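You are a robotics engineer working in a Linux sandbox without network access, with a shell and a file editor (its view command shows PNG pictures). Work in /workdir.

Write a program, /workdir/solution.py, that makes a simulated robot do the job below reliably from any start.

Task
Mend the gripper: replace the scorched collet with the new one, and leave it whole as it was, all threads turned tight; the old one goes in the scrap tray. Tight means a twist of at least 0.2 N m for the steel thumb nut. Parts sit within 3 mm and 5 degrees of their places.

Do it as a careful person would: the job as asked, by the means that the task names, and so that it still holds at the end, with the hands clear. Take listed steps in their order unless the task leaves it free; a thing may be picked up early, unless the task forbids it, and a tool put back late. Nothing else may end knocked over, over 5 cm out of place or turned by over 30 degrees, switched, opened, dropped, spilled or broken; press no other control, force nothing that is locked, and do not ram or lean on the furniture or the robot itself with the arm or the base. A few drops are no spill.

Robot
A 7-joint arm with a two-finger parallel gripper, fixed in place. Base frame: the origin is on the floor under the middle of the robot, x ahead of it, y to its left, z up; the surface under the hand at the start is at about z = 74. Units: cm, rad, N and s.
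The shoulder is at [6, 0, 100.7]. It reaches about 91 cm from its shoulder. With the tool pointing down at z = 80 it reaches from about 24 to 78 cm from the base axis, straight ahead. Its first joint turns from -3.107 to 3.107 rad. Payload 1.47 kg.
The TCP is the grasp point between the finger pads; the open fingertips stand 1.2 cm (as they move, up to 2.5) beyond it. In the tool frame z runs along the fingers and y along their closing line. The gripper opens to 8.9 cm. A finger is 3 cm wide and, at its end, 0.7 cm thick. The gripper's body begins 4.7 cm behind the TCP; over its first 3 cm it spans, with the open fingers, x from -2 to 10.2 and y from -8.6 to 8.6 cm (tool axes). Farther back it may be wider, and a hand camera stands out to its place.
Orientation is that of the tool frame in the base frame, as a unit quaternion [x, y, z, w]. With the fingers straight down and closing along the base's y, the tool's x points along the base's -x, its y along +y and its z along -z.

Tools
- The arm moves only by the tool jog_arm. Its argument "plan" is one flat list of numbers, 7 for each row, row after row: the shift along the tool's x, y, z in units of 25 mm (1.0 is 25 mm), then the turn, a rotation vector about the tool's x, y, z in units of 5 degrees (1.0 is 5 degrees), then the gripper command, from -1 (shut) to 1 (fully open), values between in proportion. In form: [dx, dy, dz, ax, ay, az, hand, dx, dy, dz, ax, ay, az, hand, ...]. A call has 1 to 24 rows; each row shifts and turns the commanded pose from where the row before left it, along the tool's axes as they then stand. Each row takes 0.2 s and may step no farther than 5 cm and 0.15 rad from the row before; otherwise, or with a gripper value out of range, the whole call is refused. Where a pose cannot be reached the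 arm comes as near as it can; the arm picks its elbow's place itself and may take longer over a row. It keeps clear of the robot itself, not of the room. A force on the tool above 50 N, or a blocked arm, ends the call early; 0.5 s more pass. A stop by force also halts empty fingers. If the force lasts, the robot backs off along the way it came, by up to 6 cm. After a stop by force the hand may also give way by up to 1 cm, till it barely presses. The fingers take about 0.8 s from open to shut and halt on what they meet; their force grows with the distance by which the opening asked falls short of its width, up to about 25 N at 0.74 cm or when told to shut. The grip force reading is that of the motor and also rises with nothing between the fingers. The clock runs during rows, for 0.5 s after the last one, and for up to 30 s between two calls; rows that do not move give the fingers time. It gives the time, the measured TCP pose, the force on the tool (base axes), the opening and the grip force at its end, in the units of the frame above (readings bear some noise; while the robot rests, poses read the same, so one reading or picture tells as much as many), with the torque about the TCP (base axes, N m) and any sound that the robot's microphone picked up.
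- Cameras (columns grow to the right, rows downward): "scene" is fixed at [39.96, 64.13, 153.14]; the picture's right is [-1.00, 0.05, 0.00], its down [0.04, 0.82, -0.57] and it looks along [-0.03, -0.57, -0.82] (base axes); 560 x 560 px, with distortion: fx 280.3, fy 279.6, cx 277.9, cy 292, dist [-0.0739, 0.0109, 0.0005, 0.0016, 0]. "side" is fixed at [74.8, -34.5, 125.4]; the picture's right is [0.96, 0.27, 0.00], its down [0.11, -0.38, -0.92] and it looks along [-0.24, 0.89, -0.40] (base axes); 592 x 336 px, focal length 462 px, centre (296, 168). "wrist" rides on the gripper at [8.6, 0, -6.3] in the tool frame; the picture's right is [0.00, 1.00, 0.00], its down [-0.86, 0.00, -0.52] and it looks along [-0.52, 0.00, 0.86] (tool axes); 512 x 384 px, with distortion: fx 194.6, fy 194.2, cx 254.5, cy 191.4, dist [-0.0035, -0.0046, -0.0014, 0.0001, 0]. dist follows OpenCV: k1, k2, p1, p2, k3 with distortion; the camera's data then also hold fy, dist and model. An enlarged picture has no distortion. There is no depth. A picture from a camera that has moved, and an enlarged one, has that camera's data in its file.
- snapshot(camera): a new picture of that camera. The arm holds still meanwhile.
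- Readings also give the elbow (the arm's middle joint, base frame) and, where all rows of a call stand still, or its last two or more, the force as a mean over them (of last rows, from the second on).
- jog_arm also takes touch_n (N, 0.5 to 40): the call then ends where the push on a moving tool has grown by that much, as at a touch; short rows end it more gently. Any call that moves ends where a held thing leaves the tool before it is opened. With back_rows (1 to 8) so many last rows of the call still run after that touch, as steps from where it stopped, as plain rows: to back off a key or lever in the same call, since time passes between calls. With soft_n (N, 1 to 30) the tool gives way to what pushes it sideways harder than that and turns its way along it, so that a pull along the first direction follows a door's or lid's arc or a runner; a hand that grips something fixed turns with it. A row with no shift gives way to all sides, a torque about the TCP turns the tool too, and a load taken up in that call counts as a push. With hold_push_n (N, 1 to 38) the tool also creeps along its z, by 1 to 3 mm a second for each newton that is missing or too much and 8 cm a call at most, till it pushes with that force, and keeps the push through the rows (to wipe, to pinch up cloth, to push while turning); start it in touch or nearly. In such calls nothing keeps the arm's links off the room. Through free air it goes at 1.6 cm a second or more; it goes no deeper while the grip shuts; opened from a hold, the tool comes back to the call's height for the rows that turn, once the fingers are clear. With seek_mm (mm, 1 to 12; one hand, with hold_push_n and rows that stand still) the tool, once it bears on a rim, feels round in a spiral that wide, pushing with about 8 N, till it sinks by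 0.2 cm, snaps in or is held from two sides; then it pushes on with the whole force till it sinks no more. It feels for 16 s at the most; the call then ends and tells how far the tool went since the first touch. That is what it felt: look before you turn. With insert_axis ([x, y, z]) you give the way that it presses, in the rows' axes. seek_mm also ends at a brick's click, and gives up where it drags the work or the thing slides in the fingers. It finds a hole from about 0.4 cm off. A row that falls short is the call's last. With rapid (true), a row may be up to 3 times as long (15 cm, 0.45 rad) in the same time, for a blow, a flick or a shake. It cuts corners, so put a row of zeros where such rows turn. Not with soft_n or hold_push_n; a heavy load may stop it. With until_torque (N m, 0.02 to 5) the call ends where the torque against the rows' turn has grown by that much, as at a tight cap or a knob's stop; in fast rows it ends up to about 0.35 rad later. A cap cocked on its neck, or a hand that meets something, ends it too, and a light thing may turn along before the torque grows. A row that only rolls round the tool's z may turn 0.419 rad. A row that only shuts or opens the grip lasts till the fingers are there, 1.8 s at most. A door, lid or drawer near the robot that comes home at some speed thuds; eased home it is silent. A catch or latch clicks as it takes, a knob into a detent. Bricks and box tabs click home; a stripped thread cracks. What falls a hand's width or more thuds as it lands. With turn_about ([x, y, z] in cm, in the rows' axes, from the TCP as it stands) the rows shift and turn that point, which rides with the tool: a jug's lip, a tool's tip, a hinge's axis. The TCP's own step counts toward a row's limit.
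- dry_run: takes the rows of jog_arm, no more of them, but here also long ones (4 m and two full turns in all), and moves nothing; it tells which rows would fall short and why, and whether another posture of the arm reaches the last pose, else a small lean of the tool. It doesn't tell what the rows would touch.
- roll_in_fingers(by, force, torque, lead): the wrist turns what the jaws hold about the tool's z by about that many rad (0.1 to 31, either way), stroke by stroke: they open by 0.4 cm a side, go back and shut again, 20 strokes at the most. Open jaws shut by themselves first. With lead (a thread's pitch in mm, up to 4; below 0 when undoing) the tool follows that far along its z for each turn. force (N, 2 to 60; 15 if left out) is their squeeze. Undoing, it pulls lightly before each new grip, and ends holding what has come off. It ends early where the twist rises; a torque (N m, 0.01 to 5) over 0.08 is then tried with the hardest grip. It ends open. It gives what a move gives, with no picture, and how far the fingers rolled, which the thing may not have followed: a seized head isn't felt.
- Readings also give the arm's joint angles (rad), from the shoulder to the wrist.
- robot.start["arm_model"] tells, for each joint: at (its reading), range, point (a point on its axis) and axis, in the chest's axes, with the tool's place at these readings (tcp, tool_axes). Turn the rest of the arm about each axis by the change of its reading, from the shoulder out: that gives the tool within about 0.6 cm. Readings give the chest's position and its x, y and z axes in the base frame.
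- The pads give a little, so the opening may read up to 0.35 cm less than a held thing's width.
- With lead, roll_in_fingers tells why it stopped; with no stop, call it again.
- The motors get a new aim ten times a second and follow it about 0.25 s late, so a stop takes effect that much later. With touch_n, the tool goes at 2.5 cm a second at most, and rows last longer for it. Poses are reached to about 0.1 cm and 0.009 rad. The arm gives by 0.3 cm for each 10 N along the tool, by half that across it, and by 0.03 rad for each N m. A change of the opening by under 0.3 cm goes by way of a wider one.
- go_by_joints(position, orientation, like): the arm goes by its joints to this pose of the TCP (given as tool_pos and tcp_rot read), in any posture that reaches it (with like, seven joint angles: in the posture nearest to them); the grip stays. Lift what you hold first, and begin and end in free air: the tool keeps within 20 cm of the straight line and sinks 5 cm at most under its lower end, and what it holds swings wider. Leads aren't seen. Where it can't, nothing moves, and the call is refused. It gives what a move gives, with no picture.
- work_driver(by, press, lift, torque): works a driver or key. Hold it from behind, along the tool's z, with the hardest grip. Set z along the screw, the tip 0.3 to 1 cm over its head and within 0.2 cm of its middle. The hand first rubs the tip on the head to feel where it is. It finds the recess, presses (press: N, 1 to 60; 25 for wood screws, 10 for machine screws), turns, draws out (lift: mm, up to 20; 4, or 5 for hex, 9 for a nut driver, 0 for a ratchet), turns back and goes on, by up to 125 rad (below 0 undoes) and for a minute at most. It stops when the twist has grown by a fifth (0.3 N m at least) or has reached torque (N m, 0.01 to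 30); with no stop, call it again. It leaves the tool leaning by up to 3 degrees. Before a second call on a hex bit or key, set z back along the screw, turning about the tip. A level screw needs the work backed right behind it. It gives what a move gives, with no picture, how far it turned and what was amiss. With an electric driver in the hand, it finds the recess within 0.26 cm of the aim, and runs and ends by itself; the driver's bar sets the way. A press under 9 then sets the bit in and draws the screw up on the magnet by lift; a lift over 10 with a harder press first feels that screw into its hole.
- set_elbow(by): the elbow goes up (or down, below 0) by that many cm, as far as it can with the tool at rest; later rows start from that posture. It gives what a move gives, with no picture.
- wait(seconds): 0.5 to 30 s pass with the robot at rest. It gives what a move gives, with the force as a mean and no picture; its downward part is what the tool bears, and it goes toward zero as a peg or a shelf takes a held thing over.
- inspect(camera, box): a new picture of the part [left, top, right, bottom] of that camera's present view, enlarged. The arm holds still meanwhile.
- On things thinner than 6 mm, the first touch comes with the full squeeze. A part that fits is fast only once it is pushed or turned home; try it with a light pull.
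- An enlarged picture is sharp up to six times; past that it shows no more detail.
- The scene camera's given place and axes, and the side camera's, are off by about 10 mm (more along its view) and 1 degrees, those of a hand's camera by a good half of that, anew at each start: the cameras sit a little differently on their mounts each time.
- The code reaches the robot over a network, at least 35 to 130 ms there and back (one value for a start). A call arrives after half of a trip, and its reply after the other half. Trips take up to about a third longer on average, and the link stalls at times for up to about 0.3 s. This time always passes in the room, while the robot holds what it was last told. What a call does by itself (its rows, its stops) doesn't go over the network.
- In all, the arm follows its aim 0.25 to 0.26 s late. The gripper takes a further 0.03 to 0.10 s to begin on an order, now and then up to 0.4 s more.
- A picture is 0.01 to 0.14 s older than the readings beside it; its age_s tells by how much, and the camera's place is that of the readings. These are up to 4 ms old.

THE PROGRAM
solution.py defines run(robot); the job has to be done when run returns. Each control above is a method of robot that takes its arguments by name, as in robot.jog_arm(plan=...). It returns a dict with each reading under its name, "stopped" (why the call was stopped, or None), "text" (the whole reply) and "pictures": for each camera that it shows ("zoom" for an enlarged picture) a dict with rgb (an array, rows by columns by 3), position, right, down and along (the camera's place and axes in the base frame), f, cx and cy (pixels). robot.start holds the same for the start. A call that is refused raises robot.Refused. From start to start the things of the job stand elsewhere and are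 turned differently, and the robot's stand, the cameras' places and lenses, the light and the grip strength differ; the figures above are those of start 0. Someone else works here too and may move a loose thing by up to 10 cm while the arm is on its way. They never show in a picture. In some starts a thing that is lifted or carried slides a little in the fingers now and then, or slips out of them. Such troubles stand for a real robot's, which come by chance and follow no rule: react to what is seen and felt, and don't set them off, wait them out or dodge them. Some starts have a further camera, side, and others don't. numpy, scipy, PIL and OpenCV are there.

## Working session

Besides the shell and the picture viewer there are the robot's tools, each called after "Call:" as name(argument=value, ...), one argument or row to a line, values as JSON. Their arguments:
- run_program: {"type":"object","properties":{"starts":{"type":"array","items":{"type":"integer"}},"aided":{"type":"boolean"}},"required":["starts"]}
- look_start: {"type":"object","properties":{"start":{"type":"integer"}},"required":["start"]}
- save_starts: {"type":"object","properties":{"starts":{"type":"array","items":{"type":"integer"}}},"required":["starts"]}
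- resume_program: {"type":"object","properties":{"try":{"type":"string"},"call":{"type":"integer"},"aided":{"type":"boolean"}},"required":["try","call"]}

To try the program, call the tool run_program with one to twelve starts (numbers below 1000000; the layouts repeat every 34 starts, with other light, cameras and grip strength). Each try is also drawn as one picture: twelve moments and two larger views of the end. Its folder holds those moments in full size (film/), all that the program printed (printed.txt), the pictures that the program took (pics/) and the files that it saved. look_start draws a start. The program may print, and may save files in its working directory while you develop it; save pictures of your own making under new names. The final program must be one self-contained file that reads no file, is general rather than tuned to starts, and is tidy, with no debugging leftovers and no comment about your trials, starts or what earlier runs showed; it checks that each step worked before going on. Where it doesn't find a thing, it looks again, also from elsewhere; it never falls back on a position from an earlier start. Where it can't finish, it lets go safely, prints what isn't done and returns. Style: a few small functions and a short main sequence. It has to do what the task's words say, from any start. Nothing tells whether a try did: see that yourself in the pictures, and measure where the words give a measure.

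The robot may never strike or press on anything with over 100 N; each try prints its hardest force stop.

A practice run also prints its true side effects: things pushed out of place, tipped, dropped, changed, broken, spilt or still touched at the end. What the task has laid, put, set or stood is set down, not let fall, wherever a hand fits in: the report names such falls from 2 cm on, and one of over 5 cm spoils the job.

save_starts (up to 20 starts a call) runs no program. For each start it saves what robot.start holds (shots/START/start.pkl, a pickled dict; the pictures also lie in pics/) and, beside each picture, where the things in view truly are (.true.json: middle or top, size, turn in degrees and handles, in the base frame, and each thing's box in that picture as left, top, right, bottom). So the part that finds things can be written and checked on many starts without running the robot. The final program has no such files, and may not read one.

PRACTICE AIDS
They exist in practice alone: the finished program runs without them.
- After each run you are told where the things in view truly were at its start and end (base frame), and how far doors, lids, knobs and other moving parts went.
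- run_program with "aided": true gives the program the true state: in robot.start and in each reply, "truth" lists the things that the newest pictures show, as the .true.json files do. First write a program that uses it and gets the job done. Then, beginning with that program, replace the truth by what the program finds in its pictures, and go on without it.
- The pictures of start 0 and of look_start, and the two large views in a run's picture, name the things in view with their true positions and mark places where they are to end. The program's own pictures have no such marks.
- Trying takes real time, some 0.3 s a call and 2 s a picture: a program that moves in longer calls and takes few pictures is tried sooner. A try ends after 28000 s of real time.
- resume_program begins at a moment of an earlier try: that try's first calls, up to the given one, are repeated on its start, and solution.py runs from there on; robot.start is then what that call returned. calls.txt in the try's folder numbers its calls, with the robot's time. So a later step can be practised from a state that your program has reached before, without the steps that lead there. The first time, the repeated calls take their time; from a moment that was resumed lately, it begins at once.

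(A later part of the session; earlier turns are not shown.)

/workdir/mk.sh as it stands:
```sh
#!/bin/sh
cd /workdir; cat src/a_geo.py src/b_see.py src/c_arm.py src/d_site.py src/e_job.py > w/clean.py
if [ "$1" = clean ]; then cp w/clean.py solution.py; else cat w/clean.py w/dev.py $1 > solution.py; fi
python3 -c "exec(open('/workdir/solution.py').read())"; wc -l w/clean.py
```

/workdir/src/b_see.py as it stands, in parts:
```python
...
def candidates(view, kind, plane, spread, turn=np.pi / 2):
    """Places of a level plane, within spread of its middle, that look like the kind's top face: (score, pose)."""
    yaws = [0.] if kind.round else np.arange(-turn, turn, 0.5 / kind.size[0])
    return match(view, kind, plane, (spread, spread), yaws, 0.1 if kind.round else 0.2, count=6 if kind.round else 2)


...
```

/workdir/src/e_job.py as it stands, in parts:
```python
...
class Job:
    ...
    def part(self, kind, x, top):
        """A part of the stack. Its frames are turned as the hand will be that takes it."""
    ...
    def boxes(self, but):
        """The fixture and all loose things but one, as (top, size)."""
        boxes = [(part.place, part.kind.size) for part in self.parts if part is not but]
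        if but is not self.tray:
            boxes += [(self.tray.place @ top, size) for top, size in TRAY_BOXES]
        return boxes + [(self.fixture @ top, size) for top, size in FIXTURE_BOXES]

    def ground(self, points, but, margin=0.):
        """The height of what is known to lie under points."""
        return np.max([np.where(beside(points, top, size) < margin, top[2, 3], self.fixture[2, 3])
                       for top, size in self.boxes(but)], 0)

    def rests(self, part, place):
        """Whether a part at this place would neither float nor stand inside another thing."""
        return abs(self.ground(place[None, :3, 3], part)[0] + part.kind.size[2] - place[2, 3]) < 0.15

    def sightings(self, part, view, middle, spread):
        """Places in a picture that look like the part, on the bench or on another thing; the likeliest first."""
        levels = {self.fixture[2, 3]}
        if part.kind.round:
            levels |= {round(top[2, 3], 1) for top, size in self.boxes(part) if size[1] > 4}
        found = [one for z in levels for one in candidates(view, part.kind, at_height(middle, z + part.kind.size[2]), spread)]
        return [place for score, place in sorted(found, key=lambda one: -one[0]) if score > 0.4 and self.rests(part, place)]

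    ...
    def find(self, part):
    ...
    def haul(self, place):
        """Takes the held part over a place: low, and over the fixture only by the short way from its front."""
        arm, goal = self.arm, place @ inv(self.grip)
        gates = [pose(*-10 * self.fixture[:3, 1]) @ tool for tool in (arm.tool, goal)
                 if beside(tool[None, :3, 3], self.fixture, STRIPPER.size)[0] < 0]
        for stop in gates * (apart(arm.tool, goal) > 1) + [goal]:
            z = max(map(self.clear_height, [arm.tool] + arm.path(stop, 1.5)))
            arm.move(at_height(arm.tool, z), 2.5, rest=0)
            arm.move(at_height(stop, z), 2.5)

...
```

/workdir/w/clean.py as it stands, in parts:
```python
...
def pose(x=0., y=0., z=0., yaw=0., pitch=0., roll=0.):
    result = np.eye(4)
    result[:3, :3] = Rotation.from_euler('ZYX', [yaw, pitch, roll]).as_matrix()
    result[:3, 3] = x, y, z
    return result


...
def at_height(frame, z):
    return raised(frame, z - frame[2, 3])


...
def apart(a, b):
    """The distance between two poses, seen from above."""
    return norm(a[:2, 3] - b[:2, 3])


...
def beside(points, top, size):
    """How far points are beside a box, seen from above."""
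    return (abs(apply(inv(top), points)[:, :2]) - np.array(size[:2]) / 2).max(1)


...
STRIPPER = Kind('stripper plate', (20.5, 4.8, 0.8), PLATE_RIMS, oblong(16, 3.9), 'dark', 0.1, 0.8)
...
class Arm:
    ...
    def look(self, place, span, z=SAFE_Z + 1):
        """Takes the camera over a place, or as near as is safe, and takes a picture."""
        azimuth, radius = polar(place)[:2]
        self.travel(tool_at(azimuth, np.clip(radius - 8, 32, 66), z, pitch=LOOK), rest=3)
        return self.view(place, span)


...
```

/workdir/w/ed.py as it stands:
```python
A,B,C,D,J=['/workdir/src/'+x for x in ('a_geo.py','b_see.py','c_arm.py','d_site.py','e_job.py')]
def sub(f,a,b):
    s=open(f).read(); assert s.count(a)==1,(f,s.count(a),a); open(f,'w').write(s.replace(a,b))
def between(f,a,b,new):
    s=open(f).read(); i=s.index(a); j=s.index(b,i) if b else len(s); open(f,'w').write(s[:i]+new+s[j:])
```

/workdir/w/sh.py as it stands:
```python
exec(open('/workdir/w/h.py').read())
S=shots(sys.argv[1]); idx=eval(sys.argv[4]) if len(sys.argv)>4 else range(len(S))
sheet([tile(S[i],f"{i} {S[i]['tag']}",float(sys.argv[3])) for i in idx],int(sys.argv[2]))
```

Call:
run_program(
  starts=[1,2,8,9],
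  aided=true,
)

```text
start 1: the program crashed; ended at 215 s after 106 calls; force stops 0; side effects: cg nut2 is still touched; picture: runs/015_start1/film.png
truly, at the start (base frame, cm): collet middle [60.5, -9.6, 81.8], turned -90.0 degrees; new collet middle [71.0, -11.0, 76.0], turned 139.0 degrees; collet middle [60.5, -16.8, 81.8], turned -90.0 degrees; collet middle [60.5, -20.4, 81.8], turned -90.0 degrees; silver keeper plate middle [60.5, -15.0, 80.6], turned -90.0 degrees; black stripper plate middle [60.5, -15.0, 83.4], turned -90.0 degrees; white spacer middle [60.5, -6.2, 82.0], turned -90.0 degrees; steel thumb nut middle [60.5, -6.2, 84.5], turned -90.0 degrees; steel thumb nut middle [60.5, -23.8, 84.5], turned -90.0 degrees; scorched collet middle [60.5, -13.2, 81.8], turned -90.0 degrees; scrap top [62.1, 6.3, 74.4], turned -100.0 degrees
truly, at the end (base frame, cm): collet middle [60.5, -9.6, 81.8], turned -90.0 degrees; new collet middle [71.0, -11.0, 76.0], turned 139.0 degrees; collet middle [60.5, -16.8, 81.8], turned -90.0 degrees; collet middle [60.5, -20.4, 81.8], turned -90.0 degrees; silver keeper plate middle [60.5, -15.0, 80.6], turned -90.0 degrees; black stripper plate middle [60.5, -15.0, 83.4], turned -90.0 degrees; white spacer middle [60.5, -6.2, 82.0], turned -90.0 degrees; steel thumb nut middle [60.5, -6.2, 84.5], turned -90.0 degrees; steel thumb nut middle [60.6, -23.7, 87.6], turned -51.0 degrees; scorched collet middle [60.5, -13.2, 81.8], turned -90.0 degrees; scrap top [62.1, 6.3, 74.4], turned -100.0 degrees; leaflet middle [90.4, -14.4, 87.3], turned -80.0 degrees; scrap tray middle [62.1, 6.3, 75.5], turned -100.0 degrees
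Traceback (most recent call last):
  File "solution.py", line 951, in run
    try: _run(robot)
         ~~~~^^^^^^^
  File "solution.py", line 869, in run
    steps[0]()
    ~~~~~~~~^^
  File "solution.py", line 921, in g
    try: r = f(*a, **k)
             ~^^^^^^^^^
  File "solution.py", line 828, in take_apart
    self.carry(part, self.park)
    ~~~~~~~~~~^^^^^^^^^^^^^^^^^
  File "solution.py", line 921, in g
    try: r = f(*a, **k)
             ~^^^^^^^^^
  File "solution.py", line 676, in carry
    return put()
  File "solution.py", line 723, in park
    self.set_down(self.held.spot)
    ~~~~~~~~~~~~~^^^^^^^^^^^^^^^^
  File "solution.py", line 921, in g
    try: r = f(*a, **k)
             ~^^^^^^^^^
  File "solution.py", line 716, in set_down
    self.haul(place)
    ~~~~~~~~~^^^^^^^
  File "solution.py", line 921, in g
    try: r = f(*a, **k)
             ~^^^^^^^^^
  File "solution.py", line 709, in haul
    for stop in gates * (apart(arm.tool, goal) > 1) + [goal]:
                ~~~~~~^~~~~~~~~~~~~~~~~~~~~~~~~~~~~
TypeError: can't multiply sequence by non-int of type 'numpy.bool'

start 2: the program crashed; ended at 255 s after 128 calls; force stops 0; side effects: cg nut2 is still touched; picture: runs/015_start2/film.png
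truly, at the start (base frame, cm): collet middle [60.2, 32.5, 81.8], turned -45.0 degrees; new collet middle [81.7, 22.8, 76.0], turned -35.0 degrees; collet middle [65.3, 27.4, 81.8], turned -45.0 degrees; collet middle [67.8, 24.8, 81.8], turned -45.0 degrees; silver keeper plate middle [64.0, 28.6, 80.6], turned -45.0 degrees; black stripper plate middle [64.0, 28.6, 83.4], turned -45.0 degrees; white spacer middle [57.8, 34.9, 82.0], turned -45.0 degrees; white spacer middle [70.2, 22.4, 82.0], turned -45.0 degrees; steel thumb nut middle [57.8, 34.9, 84.5], turned -45.0 degrees; steel thumb nut middle [70.2, 22.4, 84.5], turned -45.0 degrees; scorched collet middle [62.7, 29.9, 81.8], turned -45.0 degrees; scrap top [41.3, 48.1, 74.4], turned -31.0 degrees
truly, at the end (base frame, cm): collet middle [60.2, 32.5, 81.8], turned -45.0 degrees; new collet middle [81.7, 22.8, 76.0], turned -35.0 degrees; collet middle [65.3, 27.4, 81.8], turned -45.0 degrees; collet middle [67.8, 24.8, 81.8], turned -45.0 degrees; silver keeper plate middle [64.0, 28.6, 80.6], turned -45.0 degrees; black stripper plate middle [64.0, 28.6, 83.4], turned -45.0 degrees; white spacer middle [57.8, 34.9, 82.0], turned -45.0 degrees; white spacer middle [70.2, 22.4, 82.0], turned -45.0 degrees; steel thumb nut middle [57.8, 34.9, 84.5], turned -45.0 degrees; steel thumb nut middle [70.1, 22.5, 87.4], turned -6.0 degrees; scorched collet middle [62.7, 29.9, 81.8], turned -45.0 degrees; scrap top [41.3, 48.1, 74.4], turned -31.0 degrees; leaflet middle [78.4, 50.7, 87.3], turned -48.0 degrees; scrap tray middle [41.3, 48.1, 75.5], turned -31.0 degrees
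Traceback (most recent call last):
  File "solution.py", line 951, in run
    try: _run(robot)
         ~~~~^^^^^^^
  File "solution.py", line 869, in run
    steps[0]()
    ~~~~~~~~^^
  File "solution.py", line 921, in g
    try: r = f(*a, **k)
             ~^^^^^^^^^
  File "solution.py", line 828, in take_apart
    self.carry(part, self.park)
    ~~~~~~~~~~^^^^^^^^^^^^^^^^^
  File "solution.py", line 921, in g
    try: r = f(*a, **k)
             ~^^^^^^^^^
  File "solution.py", line 676, in carry
    return put()
  File "solution.py", line 723, in park
    self.set_down(self.held.spot)
    ~~~~~~~~~~~~~^^^^^^^^^^^^^^^^
  File "solution.py", line 921, in g
    try: r = f(*a, **k)
             ~^^^^^^^^^
  File "solution.py", line 716, in set_down
    self.haul(place)
    ~~~~~~~~~^^^^^^^
  File "solution.py", line 921, in g
    try: r = f(*a, **k)
             ~^^^^^^^^^
  File "solution.py", line 709, in haul
    for stop in gates * (apart(arm.tool, goal) > 1) + [goal]:
                ~~~~~~^~~~~~~~~~~~~~~~~~~~~~~~~~~~~
TypeError: can't multiply sequence by non-int of type 'numpy.bool'

start 8: the program crashed; ended at 236 s after 111 calls; force stops 0; side effects: cg nut2 is still touched; picture: runs/015_start8/film.png
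truly, at the start (base frame, cm): collet middle [60.5, -24.6, 81.8], turned -90.0 degrees; new collet middle [68.1, -37.8, 76.0], turned 137.0 degrees; collet middle [60.5, -31.8, 81.8], turned -90.0 degrees; collet middle [60.5, -35.4, 81.8], turned -90.0 degrees; silver keeper plate middle [60.5, -30.0, 80.6], turned -90.0 degrees; black stripper plate middle [60.5, -30.0, 83.4], turned -90.0 degrees; white spacer middle [60.5, -38.8, 82.0], turned -90.0 degrees; steel thumb nut middle [60.5, -21.2, 84.5], turned -90.0 degrees; steel thumb nut middle [60.5, -38.8, 84.5], turned -90.0 degrees; scorched collet middle [60.5, -28.2, 81.8], turned -90.0 degrees; scrap top [63.7, 1.3, 74.4], turned -116.0 degrees
truly, at the end (base frame, cm): collet middle [60.5, -24.6, 81.8], turned -90.0 degrees; new collet middle [68.1, -37.8, 76.0], turned 137.0 degrees; collet middle [60.5, -31.8, 81.8], turned -90.0 degrees; collet middle [60.5, -35.4, 81.8], turned -90.0 degrees; silver keeper plate middle [60.5, -30.0, 80.6], turned -90.0 degrees; black stripper plate middle [60.5, -30.0, 83.4], turned -90.0 degrees; white spacer middle [60.5, -38.8, 82.0], turned -90.0 degrees; steel thumb nut middle [60.5, -21.2, 84.5], turned -90.0 degrees; steel thumb nut middle [60.6, -38.7, 87.7], turned -53.0 degrees; scorched collet middle [60.5, -28.2, 81.8], turned -90.0 degrees; scrap top [63.7, 1.3, 74.4], turned -116.0 degrees; leaflet middle [83.2, -22.1, 87.3], turned -90.0 degrees; scrap tray middle [63.7, 1.3, 75.5], turned -116.0 degrees
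Traceback (most recent call last):
  File "solution.py", line 951, in run
    try: _run(robot)
         ~~~~^^^^^^^
  File "solution.py", line 869, in run
    steps[0]()
    ~~~~~~~~^^
  File "solution.py", line 921, in g
    try: r = f(*a, **k)
             ~^^^^^^^^^
  File "solution.py", line 828, in take_apart
    self.carry(part, self.park)
    ~~~~~~~~~~^^^^^^^^^^^^^^^^^
  File "solution.py", line 921, in g
    try: r = f(*a, **k)
             ~^^^^^^^^^
  File "solution.py", line 676, in carry
    return put()
  File "solution.py", line 723, in park
    self.set_down(self.held.spot)
    ~~~~~~~~~~~~~^^^^^^^^^^^^^^^^
  File "solution.py", line 921, in g
    try: r = f(*a, **k)
             ~^^^^^^^^^
  File "solution.py", line 716, in set_down
    self.haul(place)
    ~~~~~~~~~^^^^^^^
  File "solution.py", line 921, in g
    try: r = f(*a, **k)
             ~^^^^^^^^^
  File "solution.py", line 709, in haul
    for stop in gates * (apart(arm.tool, goal) > 1) + [goal]:
                ~~~~~~^~~~~~~~~~~~~~~~~~~~~~~~~~~~~
TypeError: can't multiply sequence by non-int of type 'numpy.bool'

start 9: the program crashed; ended at 221 s after 108 calls; force stops 0; side effects: cg nut2 is still touched; picture: runs/015_start9/film.png
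truly, at the start (base frame, cm): collet middle [60.2, 32.5, 81.8], turned -45.0 degrees; new collet middle [68.9, 39.2, 76.0], turned -57.0 degrees; collet middle [65.3, 27.4, 81.8], turned -45.0 degrees; collet middle [67.8, 24.8, 81.8], turned -45.0 degrees; silver keeper plate middle [64.0, 28.6, 80.6], turned -45.0 degrees; black stripper plate middle [64.0, 28.6, 83.4], turned -45.0 degrees; white spacer middle [57.8, 34.9, 82.0], turned -45.0 degrees; steel thumb nut middle [57.8, 34.9, 84.5], turned -45.0 degrees; steel thumb nut middle [70.2, 22.4, 84.5], turned -45.0 degrees; scorched collet middle [62.7, 29.9, 81.8], turned -45.0 degrees; scrap top [43.4, 48.0, 74.4], turned -12.0 degrees
truly, at the end (base frame, cm): collet middle [60.2, 32.5, 81.8], turned -45.0 degrees; new collet middle [68.9, 39.2, 76.0], turned -57.0 degrees; collet middle [65.3, 27.4, 81.8], turned -45.0 degrees; collet middle [67.8, 24.8, 81.8], turned -45.0 degrees; silver keeper plate middle [64.0, 28.6, 80.6], turned -45.0 degrees; black stripper plate middle [64.0, 28.6, 83.4], turned -45.0 degrees; white spacer middle [57.8, 34.9, 82.0], turned -45.0 degrees; steel thumb nut middle [57.8, 34.9, 84.5], turned -45.0 degrees; steel thumb nut middle [70.3, 22.3, 87.5], turned -7.0 degrees; scorched collet middle [62.7, 29.9, 81.8], turned -45.0 degrees; scrap top [43.4, 48.0, 74.4], turned -12.0 degrees; leaflet middle [88.1, 41.0, 87.3], turned -49.0 degrees; scrap tray middle [43.4, 48.0, 75.5], turned -12.0 degrees
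Traceback (most recent call last):
  File "solution.py", line 951, in run
    try: _run(robot)
         ~~~~^^^^^^^
  File "solution.py", line 869, in run
    steps[0]()
    ~~~~~~~~^^
  File "solution.py", line 921, in g
    try: r = f(*a, **k)
             ~^^^^^^^^^
  File "solution.py", line 828, in take_apart
    self.carry(part, self.park)
    ~~~~~~~~~~^^^^^^^^^^^^^^^^^
  File "solution.py", line 921, in g
    try: r = f(*a, **k)
             ~^^^^^^^^^
  File "solution.py", line 676, in carry
    return put()
  File "solution.py", line 723, in park
    self.set_down(self.held.spot)
    ~~~~~~~~~~~~~^^^^^^^^^^^^^^^^
  File "solution.py", line 921, in g
    try: r = f(*a, **k)
             ~^^^^^^^^^
  File "solution.py", line 716, in set_down
    self.haul(place)
    ~~~~~~~~~^^^^^^^
  File "solution.py", line 921, in g
    try: r = f(*a, **k)
             ~^^^^^^^^^
  File "solution.py", line 709, in haul
    for stop in gates * (apart(arm.tool, goal) > 1) + [goal]:
                ~~~~~~^~~~~~~~~~~~~~~~~~~~~~~~~~~~~
TypeError: can't multiply sequence by non-int of type 'numpy.bool'
```

```bash
cd /workdir && python3 - <<'E'
exec(open('/workdir/w/ed.py').read())
sub(J,'''                 if beside(tool[None, :3, 3], self.fixture, STRIPPER.size)[0] < 0]
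        for stop in gates * (apart(arm.tool, goal) > 1) + [goal]:''','''                 if beside(tool[None, :3, 3], self.fixture, STRIPPER.size)[0] < 0 and apart(arm.tool, goal) > 1]
        for stop in gates + [goal]:''')
E
./mk.sh; for k in 1 2 8 9; do grep -v '^     \.' runs/015_start$k/log.txt | grep "fit  \|calibrate\|ERR\|sightings\|FIND\|TAKE_" | cut -c1-230; done; python3 w/sh.py 015_start8 4 0.8 "range(8,12)"
```

```text
874 w/clean.py
     fit   <lambda>    -> [-0.28, -0.065, -0.72, -0.008, 0.004, 0.006, 0.492, 0.45, 0.021, 0.019] 0.97 (0.2s)
     fit   <lambda>   None -> [-0.006, -0.001, 0.0, -0.001, 0.0, -0.0, -0.005, -0.0, -0.002, 0.001] 0.79 (0.3s)
 calibrate [ 60.06 -14.47  83.8 ][-91.2  -0.    0. ] -> [ 60.5  -14.97  83.82][-90.  -0.   0.] truth [([60.5, -15.0, 83.4], -90.0, 0)] (2.6s)
  sightings new collet [ 60.5  -14.97  74.02][-90.  -0.   0.] 36 -> ['[ 59.9  -10.07  87.8 ][-90.  -0.   0.]', '[ 71.1  -11.08  78.  ][-90.  -0.   0.]', '[ 71.1  -11.08  78.02][-90.  -0.   0.]', '[ 60.1  -19.37  87.8 ][-90.  -0.  
 FIND 89.5 new collet
     fit   <lambda>   -> [-0.062, 0.015, -0.002, 0.0, 0.0, 0.0] 0.78 (0.0s)
     fit   <lambda>   -> [-0.024, -0.004, -0.001, 0.0, 0.0, 0.0] 0.53 (0.0s)
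  sightings new collet [ 59.9  -10.07  87.82][-90.  -0.   0.] 16 -> ['[ 71.1  -11.08  78.  ][-90.  -0.   0.]', '[ 71.1  -11.08  78.02][-90.  -0.   0.]', '[ 68.7  -10.88  78.  ][-90.  -0.   0.]', '[ 68.7  -10.88  78.02][-90.  -0.  
     fit   <lambda>   -> [0.036, -0.019, -0.002, 0.0, 0.0, 0.0] 0.91 (0.0s)
  recognise new collet [ 71.1  -11.08  78.  ][-90.  -0.   0.] -> [ 70.98 -11.01  78.  ][-90.  -0.   0.] ERR [-0.02 -0.01 -0.  ] yaw 139.0 tilt 0 (0.0s)
  sightings scrap tray [ 60.5  -14.97  74.02][-90.  -0.   0.] 36 -> ['[62.11  6.23 77.02][-98.5   0.    0. ]'] (13.4s)
 FIND 100.5 scrap tray
     fit   <lambda>   -> [-0.031, -0.065, -0.022, 0.001, 0.0, 0.0] 0.95 (0.0s)
  recognise scrap tray [62.11  6.23 77.02][-98.5   0.    0. ] -> [62.05  6.27 77.  ][-99.8   0.    0. ] ERR [-0.05 -0.03 -0.  ] yaw -100.0 tilt 0 (0.1s)
TAKE_APART 116.5
TAKE_APART RAISED TypeError("can't multiply sequence by non-int of type 'numpy.bool'")
     fit   <lambda>    -> [0.412, -0.378, 0.565, -0.006, -0.0, -0.005, 0.553, -0.232, 0.006, 0.006] 0.96 (0.1s)
     fit   <lambda>   None -> [0.015, 0.021, -0.011, 0.001, -0.001, 0.001, -0.001, -0.01, 0.013, -0.001] 0.80 (0.2s)
 calibrate [63.77 29.2  83.8 ][-45.4  -0.   -0. ] -> [63.99 28.64 83.82][-45.1  -0.   -0. ] truth [([64.0, 28.6, 83.4], -45.0, 0)] (2.5s)
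  sightings new collet [63.99 28.64 74.02][-45.1  -0.   -0. ] 36 -> ['[60.17 31.61 87.8 ][-45.1  -0.   -0. ]', '[66.74 25.17 87.8 ][-45.1  -0.   -0. ]', '[81.59 22.89 78.02][-45.1  -0.   -0. ]', '[81.59 22.89 78.  ][-45.1  -0.   -
 FIND 91.2 new collet
     fit   <lambda>   -> [-0.005, 0.028, -0.001, 0.0, 0.0, 0.0] 0.70 (0.0s)
     fit   <lambda>   -> [-0.03, -0.026, 0.001, 0.0, 0.0, 0.0] 0.54 (0.0s)
  sightings new collet [60.17 31.61 87.82][-45.1  -0.   -0. ] 16 -> [] (0.8s)
  sightings new collet [59.74 24.4  74.02][-45.1  -0.   -0. ] 16 -> ['[67.45 28.7  79.  ][-45.1  -0.   -0. ]', '[70.77 25.38 79.  ][-45.1  -0.   -0. ]', '[61.02 35.29 79.  ][-45.1  -0.   -0. ]'] (0.8s)
     fit   <lambda>   -> [-0.011, -0.037, 0.002, 0.0, 0.0, 0.0] 0.85 (0.0s)
     fit   <lambda>   -> [-0.03, -0.041, 0.0, 0.0, 0.0, 0.0] 0.50 (0.0s)
     fit   <lambda>   -> [-0.02, 0.062, 0.001, 0.0, 0.0, 0.0] 0.87 (0.0s)
     fit   <lambda>   -> [-0.001, 0.03, 0.0, 0.0, 0.0, 0.0] 0.47 (0.0s)
     fit   <lambda>   -> [-0.028, 0.035, -0.0, 0.0, 0.0, 0.0] 0.80 (0.0s)
     fit   <lambda>   -> [0.033, -0.07, -0.0, 0.0, 0.0, 0.0] 0.46 (0.0s)
  sightings new collet [71.07 35.7  74.02][-45.1  -0.   -0. ] 16 -> ['[79.47 24.31 78.02][-45.1  -0.   -0. ]', '[79.61 24.03 78.  ][-45.1  -0.   -0. ]'] (0.7s)
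     fit   <lambda>   -> [-0.071, -0.023, -0.001, 0.0, 0.0, 0.0] 0.57 (0.0s)
     fit   <lambda>   -> [0.061, 0.082, 0.001, 0.0, 0.0, 0.0] 0.54 (0.0s)
  sightings new collet [47.03 37.14 74.02][-45.1  -0.   -0. ] 16 -> ['[64.34 31.82 79.  ][-45.1  -0.   -0. ]'] (0.8s)
     fit   <lambda>   -> [0.056, 0.003, -0.001, 0.0, 0.0, 0.0] 0.50 (0.0s)
     fit   <lambda>   -> [0.016, 0.018, -0.0, 0.0, 0.0, 0.0] 0.74 (0.0s)
  sightings new collet [58.35 48.44 74.02][-45.1  -0.   -0. ] 16 -> [] (0.8s)
  sightings new collet [48.41 13.1  74.02][-45.1  -0.   -0. ] 16 -> [] (0.8s)
  sightings new collet [72.45 11.66 74.02][-45.1  -0.   -0. ] 16 -> ['[81.8  22.82 78.02][-45.1  -0.   -0. ]', '[81.8  22.82 78.  ][-45.1  -0.   -0. ]', '[79.96 21.13 78.02][-45.1  -0.   -0. ]', '[79.75 21.34 78.  ][-45.1  -0.   -
     fit   <lambda>   -> [0.013, 0.037, -0.0, 0.0, 0.0, 0.0] 0.83 (0.0s)
  recognise new collet [81.8  22.82 78.02][-45.1  -0.   -0. ] -> [81.77 22.77 78.02][-45.1  -0.   -0. ] ERR [ 0.07 -0.03  0.02] yaw -35.0 tilt 0 (0.0s)
  sightings scrap tray [63.99 28.64 74.02][-45.1  -0.   -0. ] 36 -> ['[41.38 47.89 77.02][-31.5  -0.   -0. ]'] (13.8s)
 FIND 133.3 scrap tray
     fit   <lambda>   -> [0.007, -0.111, -0.027, -0.004, 0.0, 0.0] 0.94 (0.0s)
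  recognise scrap tray [41.38 47.89 77.02][-31.5  -0.   -0. ] -> [41.26 48.07 76.99][-30.9  -0.   -0. ] ERR [-0.04 -0.03 -0.01] yaw -31.0 tilt 0 (0.1s)
TAKE_APART 151.1
TAKE_APART RAISED TypeError("can't multiply sequence by non-int of type 'numpy.bool'")
     fit   <lambda>    -> [0.108, -0.095, -0.165, -0.001, 0.001, 0.0, 0.364, 0.108, 0.027, 0.022] 0.98 (0.2s)
     fit   <lambda>   None -> [-0.04, -0.015, 0.024, 0.002, 0.001, -0.0, 0.001, 0.005, 0.006, -0.001] 0.81 (0.2s)
 calibrate [ 60.4 -29.6  83.8][-91.2  -0.    0. ] -> [ 60.51 -29.97  83.83][-90.  -0.   0.] truth [([60.5, -30.0, 83.4], -90.0, 0)] (2.9s)
  sightings new collet [ 60.51 -29.97  74.03][-90.  -0.   0.] 36 -> ['[ 60.01 -34.17  87.8 ][-90.  -0.   0.]', '[ 60.21 -31.17  87.8 ][-90.  -0.   0.]', '[ 68.11 -37.76  78.03][-90.  -0.   0.]', '[ 68.11 -37.76  78.  ][-90.  -0.  
 FIND 109.1 new collet
     fit   <lambda>   -> [-0.081, 0.028, -0.001, 0.0, 0.0, 0.0] 0.77 (0.0s)
     fit   <lambda>   -> [-0.043, -0.015, -0.004, 0.0, 0.0, 0.0] 0.71 (0.0s)
  sightings new collet [ 60.01 -34.17  87.83][-90.  -0.   0.] 16 -> ['[ 68.21 -37.96  78.  ][-90.  -0.   0.]', '[ 68.21 -37.86  78.03][-90.  -0.   0.]', '[ 66.51 -36.66  78.  ][-90.  -0.   0.]', '[ 66.41 -36.66  78.03][-90.  -0.  
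     fit   <lambda>   -> [0.001, -0.028, -0.003, 0.0, 0.0, 0.0] 0.96 (0.0s)
  recognise new collet [ 68.21 -37.96  78.  ][-90.  -0.   0.] -> [ 68.08 -37.87  78.  ][-90.  -0.   0.] ERR [-0.02 -0.07 -0.  ] yaw 137.0 tilt 0 (0.0s)
  sightings scrap tray [ 60.51 -29.97  74.03][-90.  -0.   0.] 36 -> ['[63.71  1.23 77.03][-116.1   -0.     0. ]'] (12.8s)
 FIND 120.6 scrap tray
     fit   <lambda>   -> [-0.091, 0.125, -0.003, 0.018, 0.0, 0.0] 0.78 (0.0s)
  recognise scrap tray [63.71  1.23 77.03][-116.1   -0.     0. ] -> [63.86  1.26 77.03][-114.1   -0.     0. ] ERR [ 0.16 -0.04  0.03] yaw -116.0 tilt 0 (0.2s)
TAKE_APART 137.0
TAKE_APART RAISED TypeError("can't multiply sequence by non-int of type 'numpy.bool'")
     fit   <lambda>    -> [-0.096, 0.219, -0.112, 0.001, 0.006, -0.008, -0.082, -0.544, -0.025, 0.004] 0.89 (0.2s)
     fit   <lambda>   None -> [-0.078, 0.037, 0.008, -0.001, 0.004, 0.002, -0.002, -0.003, 0.033, 0.002] 0.74 (0.3s)
 calibrate [64.45 28.96 83.8 ][-45.4  -0.   -0. ] -> [64.   28.64 83.81][-45.  -0.  -0.] truth [([64.0, 28.6, 83.4], -45.0, 0)] (2.9s)
  sightings new collet [64.   28.64 74.01][-45.  -0.  -0.] 36 -> ['[66.69 25.1  87.8 ][-45.  -0.  -0.]', '[64.71 27.51 87.8 ][-45.  -0.  -0.]', '[60.33 31.89 87.8 ][-45.  -0.  -0.]', '[69.09 39.1  78.01][-45.  -0.  -0.]', '[69.09 
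 FIND 90.8 new collet
     fit   <lambda>   -> [-0.024, -0.034, 0.0, 0.0, 0.0, 0.0] 0.53 (0.0s)
     fit   <lambda>   -> [-0.155, -0.01, 0.001, 0.0, 0.0, 0.0] 0.64 (0.0s)
  sightings new collet [66.69 25.1  87.81][-45.  -0.  -0.] 16 -> ['[69.02 39.17 78.  ][-45.  -0.  -0.]', '[69.02 39.17 78.01][-45.  -0.  -0.]', '[68.17 36.91 78.01][-45.  -0.  -0.]', '[68.17 36.91 78.  ][-45.  -0.  -0.]', '[66.62 
     fit   <lambda>   -> [0.067, 0.041, -0.002, 0.0, 0.0, 0.0] 0.89 (0.0s)
  recognise new collet [69.02 39.17 78.  ][-45.  -0.  -0.] -> [68.96 39.16 78.  ][-45.  -0.  -0.] ERR [ 0.06 -0.04 -0.  ] yaw -57.0 tilt 0 (0.0s)
  sightings scrap tray [64.   28.64 74.01][-45.  -0.  -0.] 36 -> ['[43.49 48.01 77.01][-11.6   0.   -0. ]'] (15.2s)
 FIND 101.0 scrap tray
     fit   <lambda>   -> [-0.071, -0.031, -0.025, -0.03, 0.0, 0.0] 0.91 (0.0s)
  recognise scrap tray [43.49 48.01 77.01][-11.6   0.   -0. ] -> [43.42 47.99 76.98][-12.4   0.   -0. ] ERR [ 0.02 -0.01 -0.02] yaw -12.0 tilt 0 (0.2s)
TAKE_APART 119.1
TAKE_APART RAISED TypeError("can't multiply sequence by non-int of type 'numpy.bool'")
```

View /workdir/w/m.png

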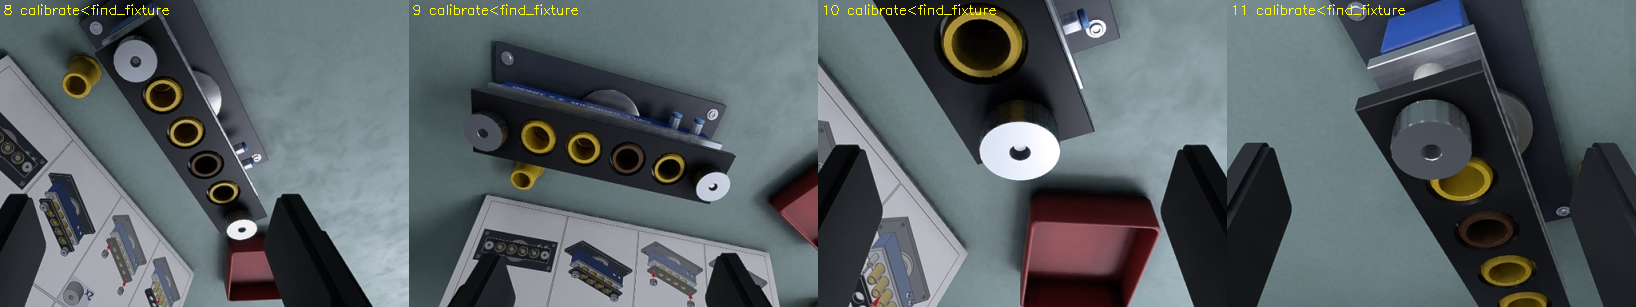

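```bash
cd /workdir && python3 - <<'E'
exec(open('/workdir/w/ed.py').read())
between(J,'    def sightings','    def find(','''    def sightings(self, part, view, middle, spread, levels=()):
        """Places in a picture that look like the part, on the bench or on other levels; the likeliest first."""
        found = [one for z in {self.fixture[2, 3], *levels}
                 for one in candidates(view, part.kind, at_height(middle, z + part.kind.size[2]), spread)]
        return [place for score, place in sorted(found, key=lambda one: -one[0]) if score > 0.4 and self.rests(part, place)]

    def guesses(self, part):
        """Where a loose thing may be: where it was last, on anything near there, then ever farther on the bench."""
        last = at_height(part.place, self.ground(part.place[None, :3, 3], part)[0] + part.kind.size[2])
        yield last
        span = 16 + part.kind.size[0] / 2
        levels = [top[2, 3] for top, size in self.boxes(part) if min(size[:2]) > 4 and part.kind.round]
        yield from self.sightings(part, self.arm.look(last, span), last, 14, levels)
        spots = [self.fixture @ pose(x, y) for x, y in product((-36, -18, 0, 18, 36), (-22, -6, 10))]
        for spot in sorted(spots, key=lambda spot: apart(spot, last)):
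            yield from self.sightings(part, self.arm.look(spot, span), spot, 16)

''')
E
./mk.sh
```

```text
875 w/clean.py
```

Call:
run_program(
  starts=[2,9],
  aided=true,
)

```text
start 2: the program ran to its end; ended at 1039 s after 542 calls; force stops 0; side effects: none; picture: runs/016_start2/film.png
truly, at the start (base frame, cm): collet middle [60.2, 32.5, 81.8], turned -45.0 degrees; new collet middle [81.7, 22.8, 76.0], turned -35.0 degrees; collet middle [65.3, 27.4, 81.8], turned -45.0 degrees; collet middle [67.8, 24.8, 81.8], turned -45.0 degrees; silver keeper plate middle [64.0, 28.6, 80.6], turned -45.0 degrees; black stripper plate middle [64.0, 28.6, 83.4], turned -45.0 degrees; white spacer middle [57.8, 34.9, 82.0], turned -45.0 degrees; white spacer middle [70.2, 22.4, 82.0], turned -45.0 degrees; steel thumb nut middle [57.8, 34.9, 84.5], turned -45.0 degrees; steel thumb nut middle [70.2, 22.4, 84.5], turned -45.0 degrees; scorched collet middle [62.7, 29.9, 81.8], turned -45.0 degrees; scrap top [41.3, 48.1, 74.4], turned -31.0 degrees
truly, at the end (base frame, cm): collet middle [60.2, 32.4, 81.8], turned -45.0 degrees; new collet middle [62.8, 29.9, 81.8], turned -95.0 degrees; collet middle [65.3, 27.4, 81.8], turned -45.0 degrees; collet middle [67.8, 24.8, 81.8], turned -44.0 degrees; silver keeper plate middle [64.0, 28.6, 80.6], turned -45.0 degrees; black stripper plate middle [64.0, 28.6, 83.4], turned -45.0 degrees; white spacer middle [57.7, 34.8, 82.0], turned -44.0 degrees; white spacer middle [70.2, 22.4, 82.0], turned -43.0 degrees; steel thumb nut middle [57.8, 34.9, 84.5], turned 1.0 degrees; steel thumb nut middle [70.2, 22.4, 84.7], turned 144.0 degrees; scorched collet middle [41.3, 48.4, 76.4],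 turned 54.0 degrees; scrap top [41.3, 48.1, 74.4], turned -31.0 degrees; scrap tray middle [41.3, 48.1, 75.5], turned -31.0 degrees
Stopped: a thumb nut doesn't get tight. Not done: tighten nuts, check.

start 9: the program ran to its end; ended at 711 s after 409 calls; force stops 0; side effects: none; picture: runs/016_start9/film.png
truly, at the start (base frame, cm): collet middle [60.2, 32.5, 81.8], turned -45.0 degrees; new collet middle [68.9, 39.2, 76.0], turned -57.0 degrees; collet middle [65.3, 27.4, 81.8], turned -45.0 degrees; collet middle [67.8, 24.8, 81.8], turned -45.0 degrees; silver keeper plate middle [64.0, 28.6, 80.6], turned -45.0 degrees; black stripper plate middle [64.0, 28.6, 83.4], turned -45.0 degrees; white spacer middle [57.8, 34.9, 82.0], turned -45.0 degrees; steel thumb nut middle [57.8, 34.9, 84.5], turned -45.0 degrees; steel thumb nut middle [70.2, 22.4, 84.5], turned -45.0 degrees; scorched collet middle [62.7, 29.9, 81.8], turned -45.0 degrees; scrap top [43.4, 48.0, 74.4], turned -12.0 degrees
truly, at the end (base frame, cm): 
Stopped: the spacer can't be found. Not done: put together, tighten nuts, check.
```

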